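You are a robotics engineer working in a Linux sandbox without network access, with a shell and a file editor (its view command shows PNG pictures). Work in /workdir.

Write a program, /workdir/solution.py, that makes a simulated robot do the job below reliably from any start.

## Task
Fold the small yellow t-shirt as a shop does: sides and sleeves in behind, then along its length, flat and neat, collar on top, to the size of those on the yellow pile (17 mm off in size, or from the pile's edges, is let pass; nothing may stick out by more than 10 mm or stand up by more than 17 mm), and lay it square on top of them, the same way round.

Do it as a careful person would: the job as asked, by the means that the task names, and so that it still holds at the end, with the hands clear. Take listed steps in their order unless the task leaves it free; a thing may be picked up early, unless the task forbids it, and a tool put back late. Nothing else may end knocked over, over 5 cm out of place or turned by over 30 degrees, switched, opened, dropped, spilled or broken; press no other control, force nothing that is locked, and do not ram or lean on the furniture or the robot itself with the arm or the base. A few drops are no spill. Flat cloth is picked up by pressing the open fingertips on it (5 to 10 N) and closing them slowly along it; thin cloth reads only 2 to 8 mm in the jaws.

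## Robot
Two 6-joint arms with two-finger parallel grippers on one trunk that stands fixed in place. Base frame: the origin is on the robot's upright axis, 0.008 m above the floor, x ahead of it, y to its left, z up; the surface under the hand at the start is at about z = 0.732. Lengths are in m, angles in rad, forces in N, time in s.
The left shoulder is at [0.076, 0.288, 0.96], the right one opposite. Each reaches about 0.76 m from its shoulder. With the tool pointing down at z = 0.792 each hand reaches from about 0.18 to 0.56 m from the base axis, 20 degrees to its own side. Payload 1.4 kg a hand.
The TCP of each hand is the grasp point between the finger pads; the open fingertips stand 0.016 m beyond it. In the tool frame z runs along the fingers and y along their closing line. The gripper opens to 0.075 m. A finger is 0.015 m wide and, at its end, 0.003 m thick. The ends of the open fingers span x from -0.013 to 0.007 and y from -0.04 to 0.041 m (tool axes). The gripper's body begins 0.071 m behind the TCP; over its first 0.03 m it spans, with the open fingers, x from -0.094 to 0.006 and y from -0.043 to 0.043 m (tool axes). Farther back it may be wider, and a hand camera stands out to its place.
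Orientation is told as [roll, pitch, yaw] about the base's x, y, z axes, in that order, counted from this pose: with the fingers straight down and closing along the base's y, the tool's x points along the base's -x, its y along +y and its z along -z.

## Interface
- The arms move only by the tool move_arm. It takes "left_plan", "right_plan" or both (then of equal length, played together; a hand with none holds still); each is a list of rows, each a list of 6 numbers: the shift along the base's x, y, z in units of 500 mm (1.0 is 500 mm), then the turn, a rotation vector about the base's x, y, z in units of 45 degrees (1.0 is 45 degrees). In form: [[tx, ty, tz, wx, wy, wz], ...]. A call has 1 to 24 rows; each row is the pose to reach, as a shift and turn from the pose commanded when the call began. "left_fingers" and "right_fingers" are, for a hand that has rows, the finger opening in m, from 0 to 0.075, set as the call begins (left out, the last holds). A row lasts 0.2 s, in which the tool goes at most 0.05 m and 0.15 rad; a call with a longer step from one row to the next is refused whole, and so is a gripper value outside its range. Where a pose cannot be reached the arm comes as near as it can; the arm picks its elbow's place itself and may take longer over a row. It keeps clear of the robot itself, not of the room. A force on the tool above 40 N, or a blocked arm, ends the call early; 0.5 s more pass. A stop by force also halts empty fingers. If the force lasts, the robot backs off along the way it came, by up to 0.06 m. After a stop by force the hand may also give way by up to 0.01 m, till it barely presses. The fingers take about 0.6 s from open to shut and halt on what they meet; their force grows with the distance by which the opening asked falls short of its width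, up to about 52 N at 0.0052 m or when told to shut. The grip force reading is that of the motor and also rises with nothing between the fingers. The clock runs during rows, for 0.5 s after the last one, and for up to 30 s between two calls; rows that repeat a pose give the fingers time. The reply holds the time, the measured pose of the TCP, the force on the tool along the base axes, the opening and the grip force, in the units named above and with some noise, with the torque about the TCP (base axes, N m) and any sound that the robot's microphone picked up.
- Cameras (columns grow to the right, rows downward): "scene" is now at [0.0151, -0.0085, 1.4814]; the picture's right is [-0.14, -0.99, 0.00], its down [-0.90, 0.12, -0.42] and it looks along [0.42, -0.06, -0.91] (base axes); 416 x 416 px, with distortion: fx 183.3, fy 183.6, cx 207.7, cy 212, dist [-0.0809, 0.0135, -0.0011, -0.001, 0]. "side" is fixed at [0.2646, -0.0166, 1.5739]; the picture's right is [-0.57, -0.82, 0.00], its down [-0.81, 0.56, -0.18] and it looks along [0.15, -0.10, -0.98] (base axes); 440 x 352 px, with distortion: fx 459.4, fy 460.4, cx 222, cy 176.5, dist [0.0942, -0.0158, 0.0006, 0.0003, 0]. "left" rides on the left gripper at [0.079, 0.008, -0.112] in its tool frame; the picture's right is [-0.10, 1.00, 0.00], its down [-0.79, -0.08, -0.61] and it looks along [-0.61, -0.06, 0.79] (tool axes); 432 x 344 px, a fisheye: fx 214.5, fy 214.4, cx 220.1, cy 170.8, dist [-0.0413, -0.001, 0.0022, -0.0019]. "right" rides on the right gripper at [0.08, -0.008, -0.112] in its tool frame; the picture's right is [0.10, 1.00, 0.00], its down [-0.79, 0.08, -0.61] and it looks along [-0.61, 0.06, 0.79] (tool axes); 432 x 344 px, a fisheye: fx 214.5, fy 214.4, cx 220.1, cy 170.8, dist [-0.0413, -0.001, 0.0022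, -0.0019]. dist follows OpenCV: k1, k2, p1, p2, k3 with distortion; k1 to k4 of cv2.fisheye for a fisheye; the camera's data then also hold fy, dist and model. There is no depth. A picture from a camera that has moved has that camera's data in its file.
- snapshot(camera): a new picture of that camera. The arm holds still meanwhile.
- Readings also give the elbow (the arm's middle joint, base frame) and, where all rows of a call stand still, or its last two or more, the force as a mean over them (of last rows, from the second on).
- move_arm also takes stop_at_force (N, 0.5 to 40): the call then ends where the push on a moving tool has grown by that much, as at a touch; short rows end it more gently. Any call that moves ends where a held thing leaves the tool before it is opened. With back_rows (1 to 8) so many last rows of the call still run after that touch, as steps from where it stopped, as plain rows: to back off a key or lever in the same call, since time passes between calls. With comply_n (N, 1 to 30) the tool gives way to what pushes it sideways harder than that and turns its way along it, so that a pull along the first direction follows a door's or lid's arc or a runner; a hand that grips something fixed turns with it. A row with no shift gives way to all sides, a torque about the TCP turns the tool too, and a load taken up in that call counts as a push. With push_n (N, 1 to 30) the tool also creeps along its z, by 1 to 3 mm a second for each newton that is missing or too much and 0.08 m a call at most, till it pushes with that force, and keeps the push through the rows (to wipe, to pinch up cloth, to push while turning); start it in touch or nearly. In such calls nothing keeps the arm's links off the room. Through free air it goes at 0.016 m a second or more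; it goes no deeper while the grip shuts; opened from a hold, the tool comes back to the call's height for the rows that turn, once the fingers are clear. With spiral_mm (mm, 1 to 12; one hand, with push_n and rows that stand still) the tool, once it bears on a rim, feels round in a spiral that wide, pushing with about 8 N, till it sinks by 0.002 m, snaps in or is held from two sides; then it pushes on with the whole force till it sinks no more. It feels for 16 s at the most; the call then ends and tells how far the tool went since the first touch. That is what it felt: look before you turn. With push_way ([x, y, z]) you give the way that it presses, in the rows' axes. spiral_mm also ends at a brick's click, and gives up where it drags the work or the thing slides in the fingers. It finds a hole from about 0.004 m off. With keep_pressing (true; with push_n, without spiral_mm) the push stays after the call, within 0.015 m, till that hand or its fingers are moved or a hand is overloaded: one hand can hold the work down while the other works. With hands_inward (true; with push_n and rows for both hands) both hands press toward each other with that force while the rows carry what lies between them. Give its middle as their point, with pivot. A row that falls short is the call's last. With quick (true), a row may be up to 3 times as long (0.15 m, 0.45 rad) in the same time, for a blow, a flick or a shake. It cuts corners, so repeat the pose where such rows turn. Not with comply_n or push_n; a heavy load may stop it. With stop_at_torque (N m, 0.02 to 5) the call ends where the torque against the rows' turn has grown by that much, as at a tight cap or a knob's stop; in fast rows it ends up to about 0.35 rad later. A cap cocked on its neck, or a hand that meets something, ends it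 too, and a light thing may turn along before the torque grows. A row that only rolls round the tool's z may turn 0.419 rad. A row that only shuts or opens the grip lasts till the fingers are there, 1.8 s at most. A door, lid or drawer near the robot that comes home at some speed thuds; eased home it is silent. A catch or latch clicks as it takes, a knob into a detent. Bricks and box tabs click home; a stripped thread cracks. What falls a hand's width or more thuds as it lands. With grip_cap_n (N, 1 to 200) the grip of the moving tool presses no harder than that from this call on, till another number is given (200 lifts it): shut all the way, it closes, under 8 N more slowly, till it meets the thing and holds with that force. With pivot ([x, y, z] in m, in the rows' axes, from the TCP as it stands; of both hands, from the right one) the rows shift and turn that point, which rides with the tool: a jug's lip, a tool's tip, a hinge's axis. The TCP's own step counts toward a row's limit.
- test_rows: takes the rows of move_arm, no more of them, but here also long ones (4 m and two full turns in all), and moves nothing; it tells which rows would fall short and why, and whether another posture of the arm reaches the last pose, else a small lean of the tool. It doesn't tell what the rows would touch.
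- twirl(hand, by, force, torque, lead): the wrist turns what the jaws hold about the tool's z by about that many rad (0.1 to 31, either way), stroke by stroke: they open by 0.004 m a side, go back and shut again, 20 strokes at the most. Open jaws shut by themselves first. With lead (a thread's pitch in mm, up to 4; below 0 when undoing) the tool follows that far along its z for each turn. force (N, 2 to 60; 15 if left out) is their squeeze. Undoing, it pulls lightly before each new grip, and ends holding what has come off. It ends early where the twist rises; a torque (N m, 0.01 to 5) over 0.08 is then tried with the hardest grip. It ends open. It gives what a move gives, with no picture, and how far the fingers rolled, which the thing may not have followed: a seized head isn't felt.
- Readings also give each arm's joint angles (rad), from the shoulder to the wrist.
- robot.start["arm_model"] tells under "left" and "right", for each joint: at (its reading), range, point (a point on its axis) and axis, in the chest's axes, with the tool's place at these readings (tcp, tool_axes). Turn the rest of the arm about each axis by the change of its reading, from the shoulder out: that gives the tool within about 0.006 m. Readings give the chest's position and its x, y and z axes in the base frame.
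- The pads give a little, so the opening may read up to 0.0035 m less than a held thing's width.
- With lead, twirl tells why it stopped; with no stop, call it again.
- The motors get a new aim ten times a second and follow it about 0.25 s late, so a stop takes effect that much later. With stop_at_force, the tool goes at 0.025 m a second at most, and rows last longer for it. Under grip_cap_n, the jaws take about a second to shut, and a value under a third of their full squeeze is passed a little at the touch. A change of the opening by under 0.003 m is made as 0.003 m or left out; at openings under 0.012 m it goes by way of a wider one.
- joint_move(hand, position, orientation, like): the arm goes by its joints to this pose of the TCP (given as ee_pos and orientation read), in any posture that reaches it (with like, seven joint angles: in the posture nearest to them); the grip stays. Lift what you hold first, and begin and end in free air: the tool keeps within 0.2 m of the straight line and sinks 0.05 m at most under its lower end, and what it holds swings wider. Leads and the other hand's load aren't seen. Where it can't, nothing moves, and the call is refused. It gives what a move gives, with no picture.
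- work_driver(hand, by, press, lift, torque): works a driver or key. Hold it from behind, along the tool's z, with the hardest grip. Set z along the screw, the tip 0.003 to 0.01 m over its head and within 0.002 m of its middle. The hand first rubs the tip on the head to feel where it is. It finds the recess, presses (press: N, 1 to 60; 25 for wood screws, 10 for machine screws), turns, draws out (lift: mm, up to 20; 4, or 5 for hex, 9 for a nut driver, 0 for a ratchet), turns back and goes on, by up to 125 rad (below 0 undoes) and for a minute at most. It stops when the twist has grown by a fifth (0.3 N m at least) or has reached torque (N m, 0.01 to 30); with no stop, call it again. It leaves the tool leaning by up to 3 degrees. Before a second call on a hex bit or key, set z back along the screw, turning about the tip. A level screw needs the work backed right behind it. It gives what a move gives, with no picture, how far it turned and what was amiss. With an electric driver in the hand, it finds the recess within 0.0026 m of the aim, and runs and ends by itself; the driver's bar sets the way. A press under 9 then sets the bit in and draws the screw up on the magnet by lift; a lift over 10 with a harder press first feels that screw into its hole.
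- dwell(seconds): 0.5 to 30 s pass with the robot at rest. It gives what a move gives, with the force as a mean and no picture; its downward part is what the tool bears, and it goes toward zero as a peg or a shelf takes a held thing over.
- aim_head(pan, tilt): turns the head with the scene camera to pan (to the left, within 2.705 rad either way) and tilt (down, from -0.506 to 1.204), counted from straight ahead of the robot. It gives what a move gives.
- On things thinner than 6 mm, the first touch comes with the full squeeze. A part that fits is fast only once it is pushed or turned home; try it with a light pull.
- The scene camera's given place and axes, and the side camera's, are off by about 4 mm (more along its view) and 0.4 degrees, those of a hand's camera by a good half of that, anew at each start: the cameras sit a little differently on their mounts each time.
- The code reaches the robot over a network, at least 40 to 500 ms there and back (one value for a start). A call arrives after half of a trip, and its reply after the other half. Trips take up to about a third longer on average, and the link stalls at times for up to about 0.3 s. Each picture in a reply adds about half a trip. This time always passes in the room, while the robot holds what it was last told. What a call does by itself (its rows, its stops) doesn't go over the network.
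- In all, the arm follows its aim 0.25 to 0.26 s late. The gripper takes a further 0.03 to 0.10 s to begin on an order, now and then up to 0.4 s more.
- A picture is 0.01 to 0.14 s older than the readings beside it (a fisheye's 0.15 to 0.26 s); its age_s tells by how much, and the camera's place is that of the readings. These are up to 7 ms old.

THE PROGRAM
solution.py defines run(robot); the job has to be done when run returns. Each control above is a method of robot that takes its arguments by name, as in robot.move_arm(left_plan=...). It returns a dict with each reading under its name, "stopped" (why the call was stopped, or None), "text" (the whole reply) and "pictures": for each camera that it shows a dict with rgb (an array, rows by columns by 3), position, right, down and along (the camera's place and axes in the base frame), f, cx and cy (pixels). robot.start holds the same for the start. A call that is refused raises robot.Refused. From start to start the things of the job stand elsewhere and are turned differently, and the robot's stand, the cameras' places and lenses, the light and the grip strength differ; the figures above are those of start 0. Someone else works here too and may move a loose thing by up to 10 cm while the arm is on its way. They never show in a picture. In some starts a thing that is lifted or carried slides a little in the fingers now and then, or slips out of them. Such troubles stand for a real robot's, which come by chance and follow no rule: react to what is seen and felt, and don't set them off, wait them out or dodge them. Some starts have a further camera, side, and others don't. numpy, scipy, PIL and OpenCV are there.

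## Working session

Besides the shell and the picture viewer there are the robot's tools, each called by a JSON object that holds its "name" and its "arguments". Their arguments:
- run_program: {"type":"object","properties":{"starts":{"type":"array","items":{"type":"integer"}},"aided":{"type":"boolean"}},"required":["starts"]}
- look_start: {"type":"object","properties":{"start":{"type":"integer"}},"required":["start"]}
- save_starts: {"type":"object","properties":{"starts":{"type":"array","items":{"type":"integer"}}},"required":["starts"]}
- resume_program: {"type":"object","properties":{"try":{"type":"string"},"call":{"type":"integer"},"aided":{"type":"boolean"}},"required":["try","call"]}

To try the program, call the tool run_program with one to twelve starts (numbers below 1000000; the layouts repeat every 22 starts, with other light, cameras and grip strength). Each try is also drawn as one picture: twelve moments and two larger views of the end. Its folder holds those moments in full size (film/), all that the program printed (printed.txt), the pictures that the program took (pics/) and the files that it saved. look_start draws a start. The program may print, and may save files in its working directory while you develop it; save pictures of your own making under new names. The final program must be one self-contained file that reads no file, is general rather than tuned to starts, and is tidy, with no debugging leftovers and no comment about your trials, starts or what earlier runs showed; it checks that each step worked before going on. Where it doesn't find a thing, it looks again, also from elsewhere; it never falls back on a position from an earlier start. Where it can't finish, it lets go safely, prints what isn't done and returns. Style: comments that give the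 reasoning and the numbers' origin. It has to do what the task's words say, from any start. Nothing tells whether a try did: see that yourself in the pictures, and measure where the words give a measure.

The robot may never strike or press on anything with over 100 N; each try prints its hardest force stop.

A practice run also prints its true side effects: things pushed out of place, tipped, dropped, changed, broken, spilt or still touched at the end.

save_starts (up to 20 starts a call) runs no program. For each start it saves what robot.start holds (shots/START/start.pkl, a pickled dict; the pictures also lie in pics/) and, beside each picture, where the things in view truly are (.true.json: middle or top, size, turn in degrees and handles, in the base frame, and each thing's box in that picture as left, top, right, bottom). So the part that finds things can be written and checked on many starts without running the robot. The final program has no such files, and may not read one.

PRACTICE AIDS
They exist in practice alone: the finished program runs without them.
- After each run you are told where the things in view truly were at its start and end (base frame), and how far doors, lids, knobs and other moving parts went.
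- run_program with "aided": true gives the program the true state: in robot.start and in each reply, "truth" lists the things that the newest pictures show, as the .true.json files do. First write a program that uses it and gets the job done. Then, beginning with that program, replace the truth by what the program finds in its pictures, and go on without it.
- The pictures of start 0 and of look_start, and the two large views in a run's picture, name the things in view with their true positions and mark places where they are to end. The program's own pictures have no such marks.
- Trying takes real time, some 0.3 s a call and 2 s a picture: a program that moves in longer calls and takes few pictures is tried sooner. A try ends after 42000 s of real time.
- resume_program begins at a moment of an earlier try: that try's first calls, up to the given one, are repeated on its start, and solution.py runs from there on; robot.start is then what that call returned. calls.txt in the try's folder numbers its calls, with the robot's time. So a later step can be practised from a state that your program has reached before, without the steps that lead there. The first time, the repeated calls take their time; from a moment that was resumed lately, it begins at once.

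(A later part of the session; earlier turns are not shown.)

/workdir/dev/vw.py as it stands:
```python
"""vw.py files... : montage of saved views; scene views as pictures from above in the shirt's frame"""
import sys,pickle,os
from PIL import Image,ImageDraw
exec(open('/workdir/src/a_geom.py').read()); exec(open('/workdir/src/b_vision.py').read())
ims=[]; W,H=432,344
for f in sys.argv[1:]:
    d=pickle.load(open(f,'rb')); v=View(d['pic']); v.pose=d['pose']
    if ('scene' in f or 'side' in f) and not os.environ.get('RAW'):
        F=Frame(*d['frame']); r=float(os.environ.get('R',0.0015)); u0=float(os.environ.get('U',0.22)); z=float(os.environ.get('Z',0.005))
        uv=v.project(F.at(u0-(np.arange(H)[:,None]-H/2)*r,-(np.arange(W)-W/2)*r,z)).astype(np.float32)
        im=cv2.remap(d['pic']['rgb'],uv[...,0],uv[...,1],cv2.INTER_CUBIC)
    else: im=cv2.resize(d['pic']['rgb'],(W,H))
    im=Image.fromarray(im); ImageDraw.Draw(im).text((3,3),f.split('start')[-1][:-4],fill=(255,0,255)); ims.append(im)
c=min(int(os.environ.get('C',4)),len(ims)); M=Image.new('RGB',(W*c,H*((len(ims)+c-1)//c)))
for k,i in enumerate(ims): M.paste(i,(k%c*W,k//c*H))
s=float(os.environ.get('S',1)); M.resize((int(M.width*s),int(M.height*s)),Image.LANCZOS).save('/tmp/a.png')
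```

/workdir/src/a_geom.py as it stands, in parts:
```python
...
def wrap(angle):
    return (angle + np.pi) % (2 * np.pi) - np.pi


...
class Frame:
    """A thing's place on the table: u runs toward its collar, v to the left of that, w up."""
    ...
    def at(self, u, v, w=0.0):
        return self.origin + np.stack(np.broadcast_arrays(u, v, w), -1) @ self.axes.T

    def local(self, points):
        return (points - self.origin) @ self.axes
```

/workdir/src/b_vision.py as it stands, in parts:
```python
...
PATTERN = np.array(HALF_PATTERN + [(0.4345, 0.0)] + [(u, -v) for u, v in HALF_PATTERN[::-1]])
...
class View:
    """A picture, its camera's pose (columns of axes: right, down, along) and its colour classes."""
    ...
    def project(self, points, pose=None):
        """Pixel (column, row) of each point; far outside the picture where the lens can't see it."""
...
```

```bash
cd /workdir && ls runs/007_start41 runs/007_start41/film start0/pics && cat runs/007_start41/log.txt | cut -c1-220
```

```text
runs/007_start41:
calls.txt
film
film.png
log.txt
pics
printed.txt
solution.py
v01_scene_.pkl
v02_left_press.pkl
v03_right_press.pkl
v04_left_shut.pkl
v05_right_shut.pkl
v06_left_mid.pkl
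v07_right_mid.pkl
v08_left_end.pkl
v09_right_end.pkl
v10_left_away.pkl
v11_right_away.pkl
v12_scene_park.pkl
v13_side_park.pkl
v14_right_away.pkl
v15_left_away.pkl
v16_scene_park.pkl
v17_side_park.pkl

runs/007_start41/film:
00_0s.png
01_6s.png
02_17s.png
03_27s.png
04_42s.png
05_60s.png
06_66s.png
07_86s.png
08_98s.png
09_109s.png
10_132s.png
11_134s.png

start0/pics:
000_left.json
000_left.png
000_right.json
000_right.png
000_scene.json
000_scene.png
000_side.json
000_side.png
cal 0.3259940145744875 19 [0.22117874 0.0100322  0.74479657] -0.06708004985702323 60.2 41.63464379310608
   truth [[-3, -166, 5], [-3, 168, 6], [343, 254, 6], [342, -251, 6], [431, 2, 5]] top 13
left [np.float64(0.38), np.float64(0.48), np.float64(0.59), np.float64(0.71), np.float64(0.83)]
right [np.float64(1.1), np.float64(0.88), np.float64(0.65), np.float64(0.33), np.float64(0.24)]
over     t=67.8 rt=46 l tip=[  36.6 -150.1   90. ] lag=[ 1.5 -2.1  0. ] [-0.3 -0.1 -0.1] F=[-2.7, 6.2, -0.1] gap=30.4 gf=0.1 m=0.21 
over     t=67.8 rt=46 r tip=[ 308.6 -222.7   91.3] lag=[-1.4 -0.9  1.3] [0.2 0.2 0.2] F=[-7.0, -2.7, -0.4] gap=29.7 gf=0.0 m=0.82 
over     t=69.7 rt=50 l tip=[  34.9 -148.2    8.3] lag=[-0.2 -0.1  0.4] [-0.3 -0.2 -0.1] F=[2.5, -5.3, 0.0] gap=30.4 gf=0.0 m=0.39 
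over     t=69.7 rt=50 r tip=[ 310.4 -222.     8. ] lag=[ 0.4 -0.3 -0. ] [0.3 0.  0.1] F=[-0.2, 1.3, 1.9] gap=29.7 gf=0.0 m=1.08 
press    t=71.6 rt=69 l tip=[  34.3 -147.6    2.1] lag=[-0.8  0.3 -5.9] [-0.1 -0.1 -0.1] F=[-0.3, 0.7, 8.0] gap=30.4 gf=0.3 m=0.39 
press    t=71.6 rt=69 r tip=[ 310.8 -222.5    4.1] lag=[ 0.8 -0.7 -3.9] [ 0.  -0.1  0.1] F=[-4.1, -0.5, 9.3] gap=29.7 gf=0.4 m=1.09 
shut     t=78.6 rt=157 l tip=[  32.8 -146.7    2.4] lag=[-2.   1.3 -5.7] [ 0.2  0.7 -0.3] F=[2.0, -2.9, 9.5] gap=3.0 gf=7.8 m=0.38 
shut     t=78.6 rt=157 r tip=[ 313.3 -222.7    3.9] lag=[ 3.1 -0.9 -4.1] [-0.3 -0.6 -0.1] F=[-3.5, -0.6, 8.1] gap=3.3 gf=22.0 m=1.10 
lift     t=80.5 rt=176 l tip=[  36.5 -146.8   13.1] lag=[ 1.2 -1.8 -6.8] [-0.1 -0.3  0.2] F=[2.2, -5.6, -0.8] gap=3.0 gf=7.9 m=0.38 
lift     t=80.5 rt=176 r tip=[ 305.5 -217.2   33.4] lag=[-4.4 -1.6 -4.8] [ 0.5  0.6 -0.2] F=[0.1, -0.2, -2.5] gap=3.3 gf=21.4 m=1.00 
mid      t=82.8 rt=193 l tip=[ 35.8 -92.2  51.1] lag=[0.8 0.8 0.1] [-0.  -0.2  0.3] F=[2.0, -4.9, -0.4] gap=3.0 gf=7.6 m=0.60 
mid      t=82.8 rt=193 r tip=[312.2 -91.2 110. ] lag=[ 2.3  1.7 -0. ] [-0.1 -0.4 -0. ] F=[-6.4, -3.9, -1.4] gap=3.3 gf=20.4 m=0.63 
end      t=85.7 rt=220 l tip=[ 37.  -40.6  27. ] lag=[ 1.9 -2.3 13.1] [-0.1 -0.3  0.4] F=[1.3, -3.3, -0.2] gap=3.0 gf=7.3 m=0.79 
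end      t=85.7 rt=220 r tip=[310.4  26.2  54.2] lag=[-0.3 -9.6 40.2] [-0.5  0.1 -2.7] F=[-8.9, -6.0, 0.1] gap=3.3 gf=20.6 m=0.21 
open     t=88.0 rt=236 l tip=[ 36.7 -41.1  27. ] lag=[ 1.5 -2.8 13.2] [-0.2 -0.3  0.1] F=[1.4, -0.5, -1.0] gap=25.1 gf=0.1 m=0.79 
open     t=88.0 rt=236 r tip=[310.5  25.9  54.3] lag=[-0.2 -9.9 40.3] [-0.5  0.1 -2.8] F=[-0.7, 0.0, 0.2] gap=25.1 gf=0.2 m=0.21 
away     t=89.7 rt=244 l tip=[ 35.7 -17.5  64.7] lag=[  0.1  -5.1 -19.1] [-0.1 -0.2  0.2] F=[-0.5, -0.3, -2.0] gap=25.1 gf=0.0 m=0.71 
away     t=89.7 rt=244 r tip=[297.3  44.  101. ] lag=[ -0.4 -13.1  17. ] [-0.3  0.6 -2.1] F=[0.8, 1.2, -2.7] gap=25.1 gf=0.1 m=0.08 
park     t=97.5 rt=248 l tip=[-69.9 525.7 195.4] lag=[ -0.   -5.3 -20.3] [ 0.5 -0.4 -0. ] F=[1.0, 2.3, 0.5] gap=25.1 gf=0.1 m=0.33 
park     t=97.5 rt=248 r tip=[ -85.8 -619.4  236.9] lag=[  0.7 -12.1  22.7] [-0.2  1.1 -2.2] F=[0.7, -2.7, -1.4] gap=25.1 gf=0.0 m=0.14 
   truth [[-3, -15, 22], [-10, 154, 5], [338, 242, 6], [349, 34, 22], [424, -12, 5]] top 31
left [np.float64(1.08), np.float64(0.91), np.float64(0.63), np.float64(0.37), np.float64(0.31)]
right [np.float64(0.1), np.float64(0.21), np.float64(0.44), np.float64(0.59), np.float64(0.71)]
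over     t=103.3 rt=252 l tip=[164.4 378.7 122.8] lag=[-132.6  172.    31.5] [-5.5  9.3 14.9] F=[-1.7, -0.8, -1.6] gap=30.0 gf=0.2 m=0.80 
over     t=103.3 rt=252 r tip=[  72.6 -309.2  181.4] lag=[   2.6 -452.8   87.4] [  0.3  -0.8 -35.6] F=[2.0, 0.1, 0.1] gap=30.4 gf=0.0 m=0.37 
over     t=105.0 rt=253 l tip=[164.3 377.5  41.2] lag=[-132.8  171.9   32. ] [-5.5  9.1 14.9] F=[0.0, -0.8, 1.7] gap=30.0 gf=0.0 m=1.01 
over     t=105.0 rt=253 r tip=[  74.1 -304.7  101.8] lag=[   2.8 -454.4   88.6] [  0.3  -0.9 -35.6] F=[-1.3, 1.0, 0.6] gap=30.4 gf=0.1 m=0.71 
press    t=107.0 rt=254 l tip=[165.  377.   27.4] lag=[-132.1  171.4   18.2] [-5.6  9.1 15. ] F=[-0.2, -0.4, 1.7] gap=30.0 gf=0.0 m=0.99 
press    t=107.0 rt=254 r tip=[  73.9 -304.5   92.9] lag=[   2.6 -454.2   79.7] [  0.3  -0.9 -35.6] F=[1.3, 0.0, 1.2] gap=30.4 gf=0.2 m=0.73 
shut     t=108.8 rt=255 l tip=[164.7 377.5  18.6] lag=[-132.4  172.     9.4] [-5.6  9.2 15. ] F=[-2.2, -1.3, 2.8] gap=0.0 gf=42.3 m=0.98 
shut     t=108.8 rt=255 r tip=[  73.9 -304.1   87.1] lag=[   2.7 -453.8   74. ] [ -0.1  -0.8 -35.6] F=[-0.4, -0.6, 1.7] gap=0.0 gf=40.0 m=0.72 
lift     t=117.8 rt=259 l tip=[310.9 216.3  37.6] lag=[ 1.   0.8 -0.7] [-0.1 -0.1  0.1] F=[-4.7, 1.2, 0.9] gap=0.0 gf=42.1 m=1.02 
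lift     t=117.8 rt=259 r tip=[ 35.3 144.4  19.4] lag=[ 0.2 -1.1 -0.7] [ 0.2 -0.1 -0.1] F=[-5.1, -10.0, 0.7] gap=0.0 gf=40.0 m=0.13 
mid      t=120.4 rt=260 l tip=[308.6  92.6 111.1] lag=[-1.4 -0.4  1.1] [ 0.2 -0.1  0.3] F=[-7.9, 4.2, -0.5] gap=0.0 gf=42.6 m=0.64 
mid      t=120.4 rt=260 r tip=[33.2 92.6 49.7] lag=[-1.8 -0.2 -1.3] [-0.2 -0.  -0.2] F=[1.5, 3.7, -0.3] gap=0.0 gf=39.6 m=0.44 
end      t=123.1 rt=262 l tip=[309.  -33.8  29.6] lag=[-0.8  2.3 15.6] [ 0.  -0.1  0.8] F=[-6.4, 5.5, 0.0] gap=0.0 gf=42.5 m=0.31 
end      t=123.1 rt=262 r tip=[34.8 38.6 15.8] lag=[-0.2  0.6  1.8] [ 0.1 -0.2 -0.2] F=[-1.5, -1.1, 0.9] gap=0.0 gf=39.6 m=0.71 
open     t=124.6 rt=263 l tip=[309.  -34.   29.5] lag=[-0.9  2.1 15.5] [ 0.1 -0.2  0.7] F=[-3.7, 3.9, 0.2] gap=25.1 gf=0.0 m=0.31 
open     t=124.6 rt=263 r tip=[35.4 38.9 14.9] lag=[0.4 0.8 0.9] [ 0.2 -0.2 -0.2] F=[-1.2, -1.9, 0.0] gap=25.1 gf=0.2 m=0.71 
away     t=126.1 rt=264 l tip=[297.9 -53.6  65.7] lag=[  1.1   3.1 -18.4] [ 0.1 -0.1  0.1] F=[6.9, -4.8, -1.6] gap=25.1 gf=0.0 m=0.23 
away     t=126.1 rt=264 r tip=[34.1 16.2 41.5] lag=[ -1.    3.8 -42.4] [ 0.2 -0.2 -0.3] F=[0.0, 0.6, -1.1] gap=25.1 gf=0.1 m=0.69 
park     t=133.3 rt=268 l tip=[-71.3 534.5 197.3] lag=[ -0.6   3.6 -18.2] [0.2 0.7 0.3] F=[3.2, 5.3, 1.9] gap=25.1 gf=0.1 m=0.30 
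park     t=133.3 rt=268 r tip=[ -84.9 -600.8  173.2] lag=[  1.4   5.1 -41.6] [-0.2  0.3 -0.2] F=[0.5, -0.4, 0.8] gap=25.1 gf=0.0 m=0.40 
   truth [[-3, -15, 22], [-10, 154, 5], [338, 242, 6], [349, 34, 22], [424, -12, 5]] top 31
```

View /workdir/start0/pics/000_scene.png

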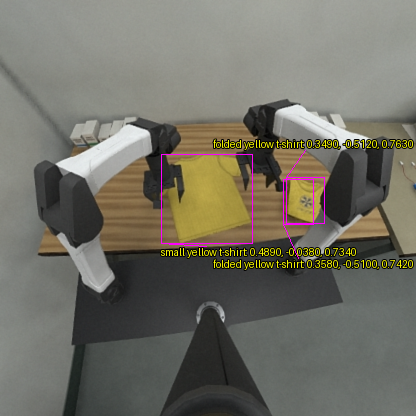

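View /workdir/runs/007_start41/film.png

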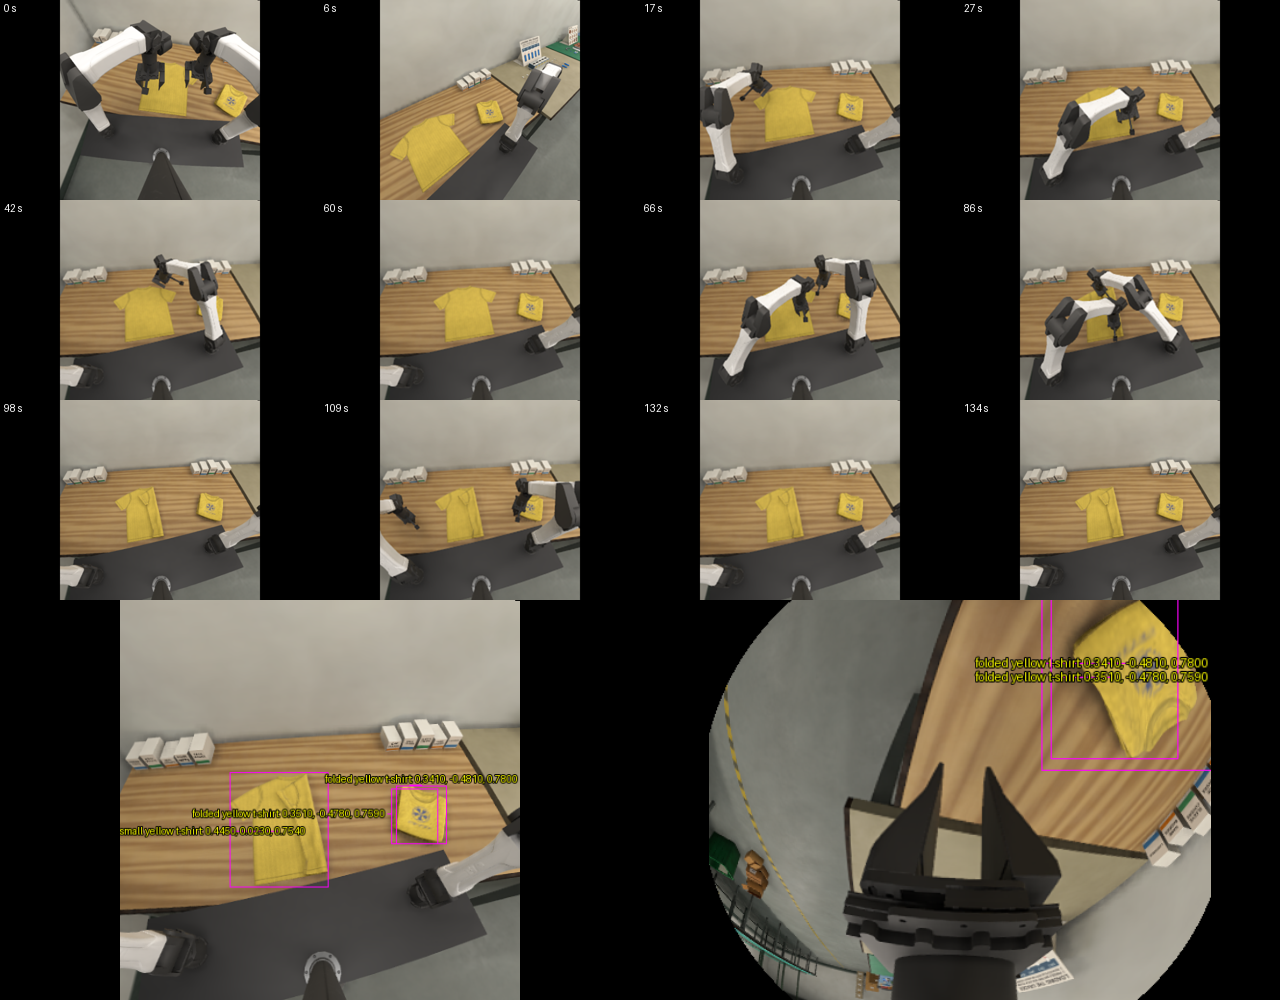

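```bash
cd /workdir && python3 dev/vw.py runs/007_start41/v0[2-9]*.pkl runs/007_start41/v1[0-3]*.pkl; cat shots/0/pics/*scene*.true.json 2>/dev/null | head -c 3000; ls shots/0 shots/0/*
```

```text
{"time_s": 0.0, "things": [{"name": "small yellow t-shirt", "centre": [0.489, -0.038, 0.734], "corners": [[0.235, 0.092, 0.734], [0.285, -0.237, 0.733], [0.641, -0.27, 0.735], [0.564, 0.229, 0.735]], "top_z": 0.74, "own_corners": [[0.285, -0.237, 0.733], [0.235, 0.092, 0.734], [0.564, 0.229, 0.735], [0.641, -0.27, 0.735]], "lies_open": 1.0, "neck": [0.689, -0.007, 0.733], "box": [161, 154, 252, 243]}, {"name": "folded yellow t-shirt", "centre": [0.349, -0.512, 0.763], "size": [0.189, 0.229, 0.021], "yaw": -117.0, "tilt": 0, "foot_top_z": [0.752, 0.773], "box": [286, 177, 324, 223]}, {"name": "folded yellow t-shirt", "centre": [0.358, -0.51, 0.742], "size": [0.189, 0.229, 0.021], "yaw": -119.0, "tilt": 0, "foot_top_z": [0.729, 0.754], "box": [283, 179, 313, 224]}]}shots/0/start.pkl

shots/0:
pics
start.pkl

shots/0/pics:
000_left.json
000_left.png
000_left.true.json
000_right.json
000_right.png
000_right.true.json
000_scene.json
000_scene.png
000_scene.true.json
000_side.json
000_side.png
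000_side.true.json
```

View /tmp/a.png

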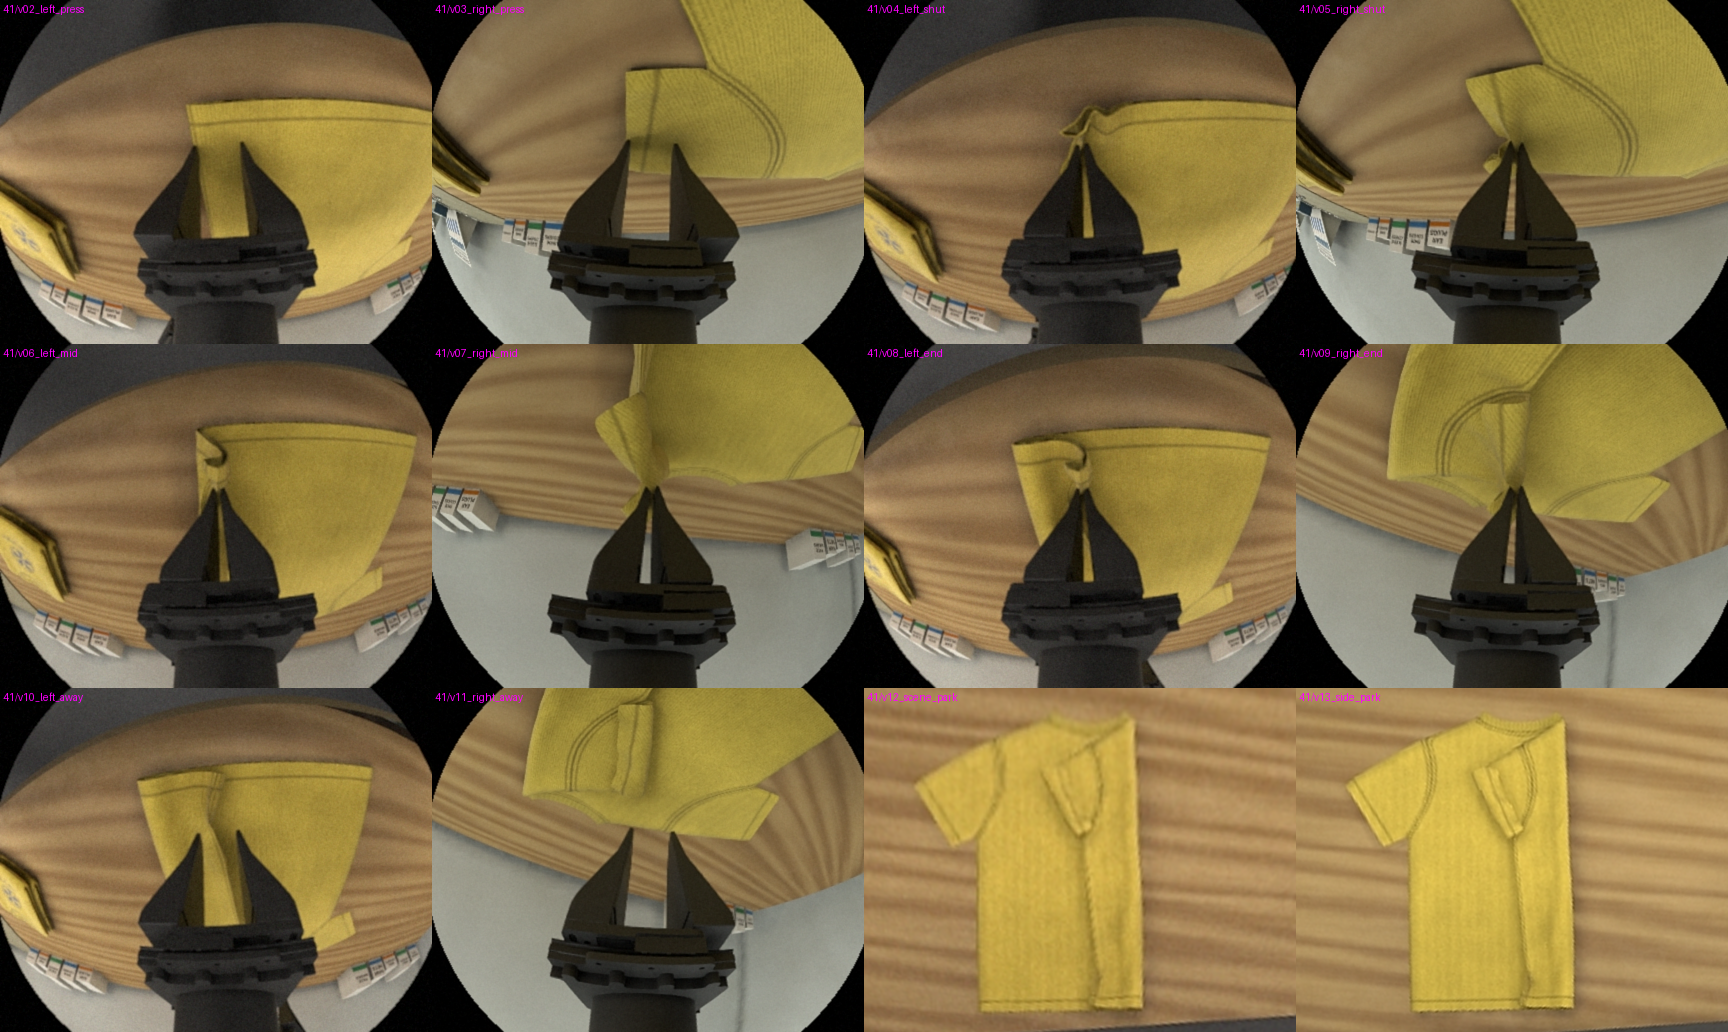

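```bash
cd /workdir && python3 dev/vw.py runs/007_start85/v0[2-9]*.pkl runs/007_start85/v1[0-3]*.pkl; head -22 runs/007_start85/log.txt | cut -c1-200
```

```text
cal 0.29852788655080364 19 [0.22246861 0.01187377 0.73414996] -0.06504979341312844 60.1 41.00630784034729
   truth [[-5, -168, 7], [-4, 166, 7], [342, 251, 8], [341, -253, 8], [430, -1, 7]] top 14
left [np.float64(0.08), np.float64(0.48), np.float64(0.82), np.float64(1.1), np.float64(0.95)]
right [np.float64(1.25), np.float64(0.9), np.float64(0.51), np.float64(0.16), np.float64(0.05)]
over     t=67.7 rt=45 l tip=[  33.1 -155.4   88.6] lag=[-0.1 -6.6  0.4] [-1.9 -0.6  0.1] F=[-2.8, 3.9, -0.8] gap=39.9 gf=0.0 m=0.02 
over     t=67.7 rt=45 r tip=[ 308.6 -225.8   89.9] lag=[ 1.3  0.2 -0.1] [0.1 0.2 0.1] F=[-4.0, 0.0, 0.5] gap=39.9 gf=0.2 m=1.01 
over     t=69.3 rt=48 l tip=[  34.3 -153.8   11.4] lag=[-0.7 -0.7  1. ] [-0.1  0.1  0.2] F=[-4.5, 8.2, 0.9] gap=39.9 gf=0.1 m=0.07 
over     t=69.3 rt=48 r tip=[ 309.2 -225.7   12. ] lag=[1.9 0.2 1.6] [0.1 0.2 0.1] F=[-2.7, 0.0, 1.1] gap=39.9 gf=0.0 m=1.25 
press    t=71.2 rt=58 l tip=[  33.4 -154.4    3.7] lag=[-1.7 -1.4 -6.7] [-0.4  0.3  0.2] F=[2.3, -3.0, 8.9] gap=39.9 gf=0.1 m=0.08 
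press    t=71.2 rt=58 r tip=[ 308.3 -225.7    4.7] lag=[ 1.1  0.3 -5.6] [0.1 0.4 0.1] F=[-4.7, -0.4, 8.3] gap=39.9 gf=0.1 m=1.26 
shut     t=74.1 rt=91 l tip=[  32.9 -156.     2.8] lag=[-2.2 -2.8 -7.5] [-0.8  0.7  0.1] F=[3.1, -7.3, 9.3] gap=2.1 gf=54.8 m=0.08 
shut     t=74.1 rt=91 r tip=[ 312.6 -226.7    3.4] lag=[ 5.  -0.9 -7.1] [-0.3 -1.   0.1] F=[-1.0, -0.6, 8.3] gap=2.7 gf=55.0 m=1.25 
lift     t=76.2 rt=111 l tip=[  35.  -146.4   15. ] lag=[ 0.1  3.2 -6.4] [ 1.  -0.3  0.2] F=[2.0, -4.7, -0.5] gap=2.1 gf=54.8 m=0.21 
lift     t=76.2 rt=111 r tip=[ 303.3 -217.9   34.1] lag=[-3.6  1.8 -5. ] [ 0.5  1.  -0.2] F=[-1.6, -1.2, -1.6] gap=2.7 gf=54.8 m=1.11 
mid      t=78.5 rt=131 l tip=[ 37.1 -92.4  53.6] lag=[ 2.   0.4 -1.4] [ 0.2 -0.4  0.1] F=[1.8, -5.6, -0.3] gap=2.1 gf=55.3 m=0.82 
mid      t=78.5 rt=131 r tip=[307.  -93.3 115.6] lag=[-0.5 -0.4  2.1] [ 0.2 -0.4 -0.3] F=[-5.6, -4.2, -1.4] gap=2.5 gf=54.9 m=0.53 
end      t=81.7 rt=161 l tip=[ 37.3 -33.8  14.7] lag=[ 2.1 -1.   0.7] [ 0.  -0.5  0.1] F=[0.2, -0.1, 3.0] gap=2.1 gf=54.8 m=0.95 
end      t=81.7 rt=161 r tip=[306.8  39.7  15.4] lag=[-0.6 -0.4  1.4] [ 0.4 -0.1 -0.1] F=[-7.1, -6.9, 1.7] gap=2.5 gf=55.4 m=0.06 
open     t=83.5 rt=175 l tip=[ 37.6 -33.7  13.7] lag=[ 2.4 -0.8 -0.3] [-0.2 -0.5 -0. ] F=[0.4, -0.7, 0.4] gap=25.2 gf=0.0 m=0.95 
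open     t=83.5 rt=175 r tip=[308.3  40.   15.6] lag=[ 0.9 -0.2  1.6] [ 0.2 -0.1  0.1] F=[-3.6, -4.3, 0.5] gap=24.6 gf=0.0 m=0.05 
away     t=84.5 rt=181 l tip=[ 36.2 -23.4  15.1] lag=[ -0.6 -17.2 -68.3] [-0.2 -0.3  0.1] F=[2.0, -3.7, -3.8] gap=25.2 gf=0.1 m=0.92 
away     t=84.5 rt=181 r tip=[307.1  41.7  16.4] lag=[ 10.9 -19.9 -68. ] [0.1 0.  0.3] F=[-5.0, -5.8, 1.3] gap=24.6 gf=0.2 m=0.05 
```

View /tmp/a.png

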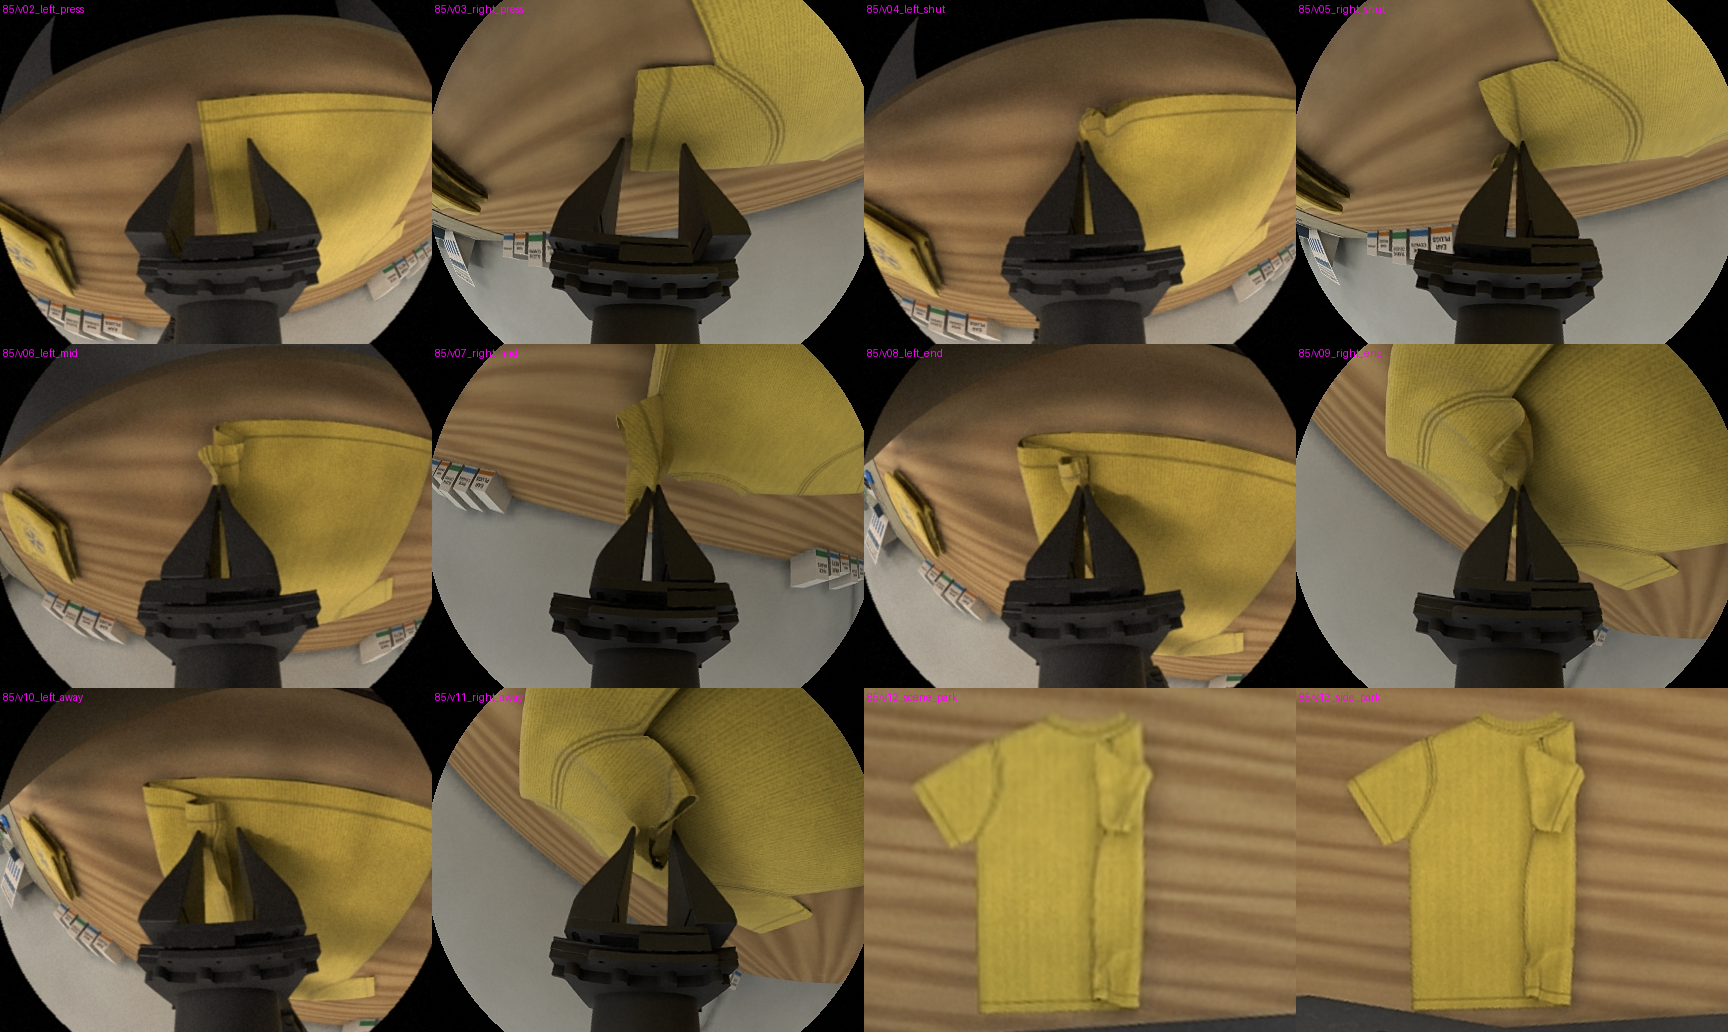

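```bash
cd /workdir && cat > dev/lay.py <<'E'
import json,pickle,glob
exec(open('/workdir/src/a_geom.py').read()); exec(open('/workdir/src/b_vision.py').read())
def layout(s):
    th=[]
    for c in ('scene','side','right','left'):
        try: th+=json.load(open(f'/workdir/shots/{s}/pics/000_{c}.true.json'))['things']
        except FileNotFoundError: pass
    sh=[t for t in th if 'own_corners' in t][0]; ps=sorted([t for t in th if t['name'].startswith('folded')],key=lambda t:-t['centre'][2])
    c=np.array(sh['own_corners']); o=(c[0]+c[1])/2; d=np.array(sh['neck'])-o
    F=Frame(o[0],o[1],o[2]-0.003,np.arctan2(d[1],d[0])); p=ps[0]
    return F,Frame(p['centre'][0],p['centre'][1],p['foot_top_z'][1],wrap(np.radians(p['yaw']+90)))
if __name__=='__main__':
    from PIL import Image,ImageDraw
    ims=[]
    for s in range(22):
        F,P=layout(s); print(s,F.origin.round(3),round(np.degrees(F.yaw)),'pile',P.origin.round(3),round(np.degrees(P.yaw)),'in shirt',F.local(P.origin).round(2)[:2])
        v=View(pickle.load(open(f'/workdir/shots/{s}/start.pkl','rb'))['pictures']['scene']); r=0.005
        uv=v.project(Frame(0,0,F.origin[2],0).at(0.95-np.arange(190)[:,None]*r,0.7-np.arange(300)*r)).astype(np.float32)
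        im=Image.fromarray(cv2.remap(v.lens['rgb'],uv[...,0],uv[...,1],cv2.INTER_LINEAR)); d=ImageDraw.Draw(im)
        px=lambda p:[((0.7-q[1])/r,(0.95-q[0])/r) for q in p]
        d.polygon(px(F.at(*PATTERN.T)),outline=(255,0,0)); d.polygon(px(P.at(np.array([-1,1,1,-1])*.114,np.array([1,1,-1,-1])*.095)),outline=(0,0,255))
        d.polygon(px(Frame(0.23,0,0,0).at(*PATTERN.T)),outline=(0,255,0)); d.text((3,3),str(s),fill=(255,0,255)); ims.append(im)
    M=Image.new('RGB',(1500,950))
    for k,i in enumerate(ims): M.paste(i,(k%5*300,k//5*190))
    M.save('/tmp/a.png')
E
python3 dev/lay.py
```

```text
0 [ 0.26  -0.072  0.73 ] 9 pile [ 0.349 -0.512  0.773] -27 in shirt [ 0.02 -0.45]
1 [0.272 0.12  0.73 ] 8 pile [ 0.5   -0.231  0.773] -11 in shirt [ 0.18 -0.38]
2 [0.264 0.061 0.735] -4 pile [ 0.414 -0.427  0.777] -9 in shirt [ 0.18 -0.48]
3 [0.244 0.036 0.74 ] -1 pile [ 0.375 -0.425  0.783] 9 in shirt [ 0.14 -0.46]
4 [ 0.2   -0.016  0.741] -1 pile [ 0.369 -0.49   0.784] 3 in shirt [ 0.18 -0.47]
5 [ 0.217 -0.027  0.743] -3 pile [ 0.436 -0.504  0.786] 16 in shirt [ 0.24 -0.46]
Traceback (most recent call last):
  File "/workdir/dev/lay.py", line 16, in <module>
    F,P=layout(s); print(s,F.origin.round(3),round(np.degrees(F.yaw)),'pile',P.origin.round(3),round(np.degrees(P.yaw)),'in shirt',F.local(P.origin).round(2)[:2])
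        ~~~~~~^^^
  File "/workdir/dev/lay.py", line 10, in layout
    F=Frame(o[0],o[1],o[2]-0.003,np.arctan2(d[1],d[0])); p=ps[0]
                                                           ~~^^^
IndexError: list index out of range
```

View /tmp/a.png

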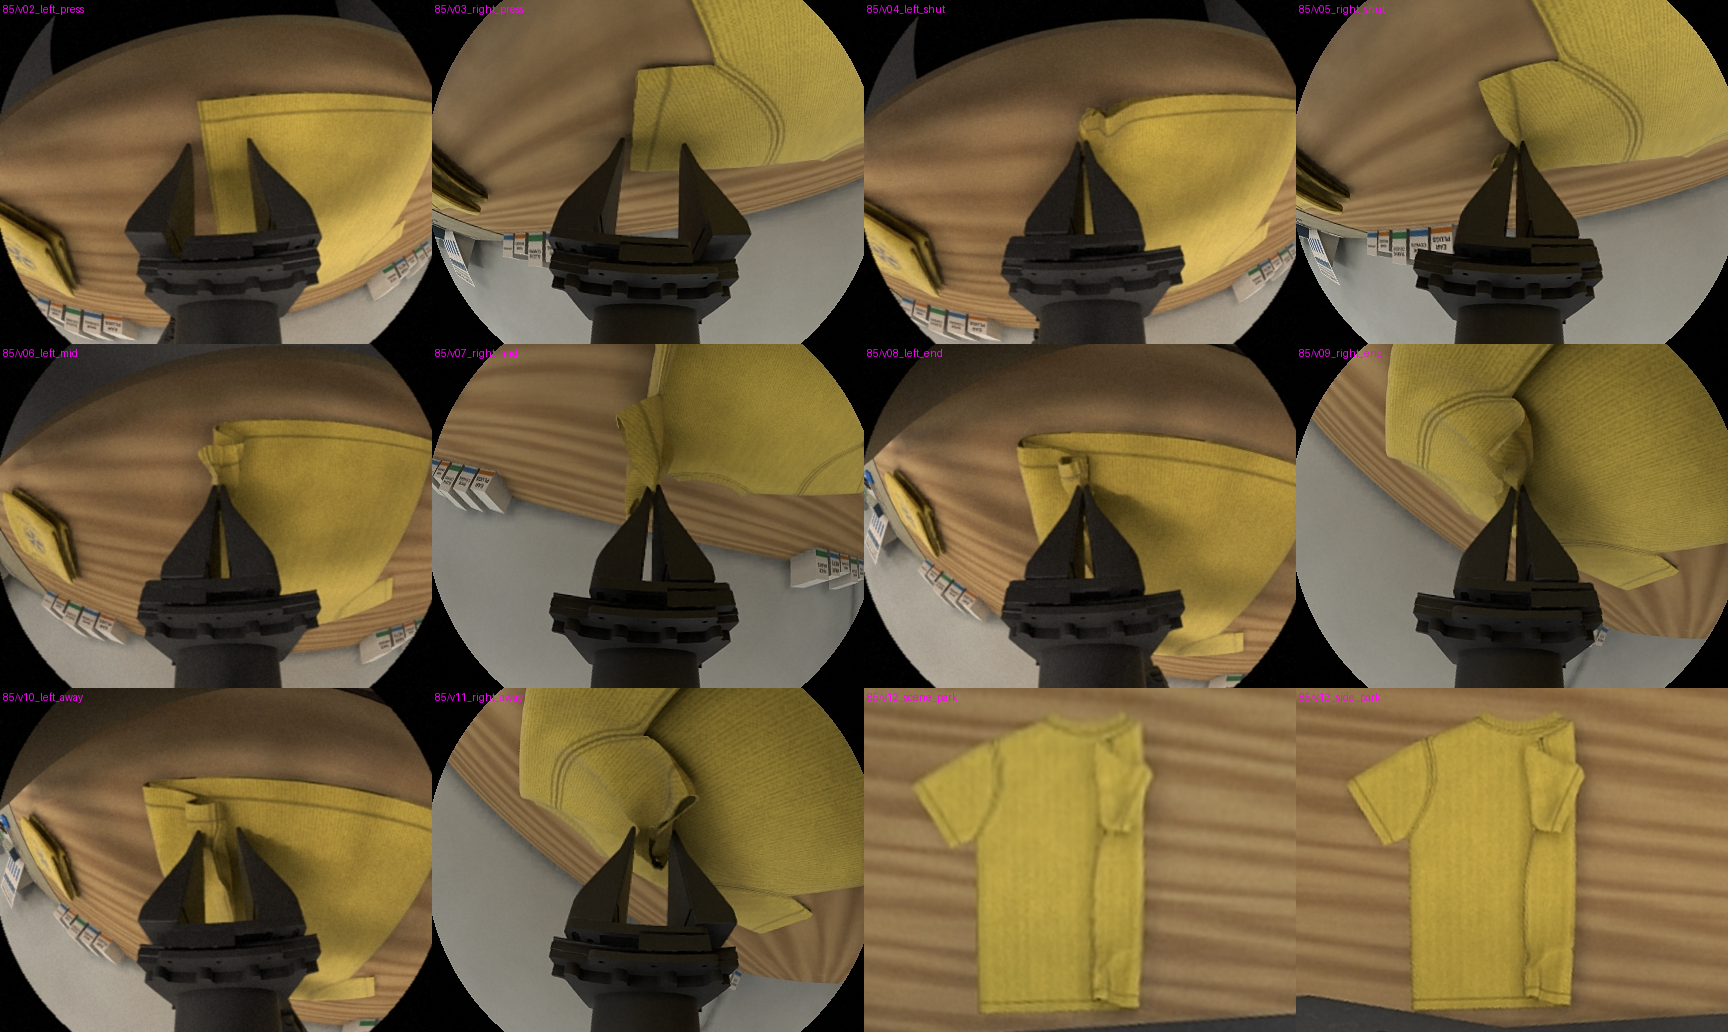

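```bash
cd /workdir && sed -i "s/; p=ps\[0\]/; p=ps[0] if ps else dict(centre=[0,0,0],foot_top_z=[0,0],yaw=-90)/" dev/lay.py && python3 dev/lay.py
```

```text
0 [ 0.26  -0.072  0.73 ] 9 pile [ 0.349 -0.512  0.773] -27 in shirt [ 0.02 -0.45]
1 [0.272 0.12  0.73 ] 8 pile [ 0.5   -0.231  0.773] -11 in shirt [ 0.18 -0.38]
2 [0.264 0.061 0.735] -4 pile [ 0.414 -0.427  0.777] -9 in shirt [ 0.18 -0.48]
3 [0.244 0.036 0.74 ] -1 pile [ 0.375 -0.425  0.783] 9 in shirt [ 0.14 -0.46]
4 [ 0.2   -0.016  0.741] -1 pile [ 0.369 -0.49   0.784] 3 in shirt [ 0.18 -0.47]
5 [ 0.217 -0.027  0.743] -3 pile [ 0.436 -0.504  0.786] 16 in shirt [ 0.24 -0.46]
6 [0.341 0.11  0.733] 9 pile [0. 0. 0.] 0 in shirt [-0.35 -0.05]
7 [0.228 0.128 0.742] 2 pile [ 0.431 -0.325  0.785] 35 in shirt [ 0.19 -0.46]
8 [0.244 0.051 0.742] -5 pile [ 0.346 -0.423  0.785] 4 in shirt [ 0.14 -0.46]
9 [0.177 0.061 0.734] -2 pile [ 0.388 -0.402  0.777] -8 in shirt [ 0.23 -0.45]
10 [0.328 0.076 0.737] 25 pile [ 0.432 -0.294  0.78 ] 9 in shirt [-0.06 -0.38]
11 [ 0.21  -0.025  0.732] 0 pile [ 0.302 -0.443  0.775] 5 in shirt [ 0.1  -0.42]
12 [ 0.288 -0.096  0.735] -1 pile [ 0.384 -0.537  0.777] 8 in shirt [ 0.1  -0.44]
13 [0.262 0.009 0.747] -18 pile [ 0.396 -0.555  0.79 ] -38 in shirt [ 0.3 -0.5]
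14 [ 0.294 -0.067  0.737] 8 pile [ 0.543 -0.463  0.78 ] 9 in shirt [ 0.19 -0.43]
15 [ 0.279 -0.068  0.732] -11 pile [ 0.356 -0.585  0.775] -36 in shirt [ 0.17 -0.49]
16 [0.21  0.132 0.735] -12 pile [ 0.365 -0.341  0.777] -6 in shirt [ 0.25 -0.43]
17 [0.233 0.111 0.74 ] -5 pile [ 0.488 -0.368  0.783] 1 in shirt [ 0.29 -0.46]
18 [0.266 0.048 0.742] 10 pile [ 0.407 -0.403  0.785] 17 in shirt [ 0.06 -0.47]
19 [0.218 0.011 0.74 ] -4 pile [0. 0. 0.] 0 in shirt [-0.22 -0.03]
20 [0.229 0.203 0.736] 4 pile [ 0.497 -0.31   0.779] 10 in shirt [ 0.23 -0.53]
21 [0.261 0.127 0.73 ] -18 pile [ 0.343 -0.442  0.773] -8 in shirt [ 0.25 -0.52]
```

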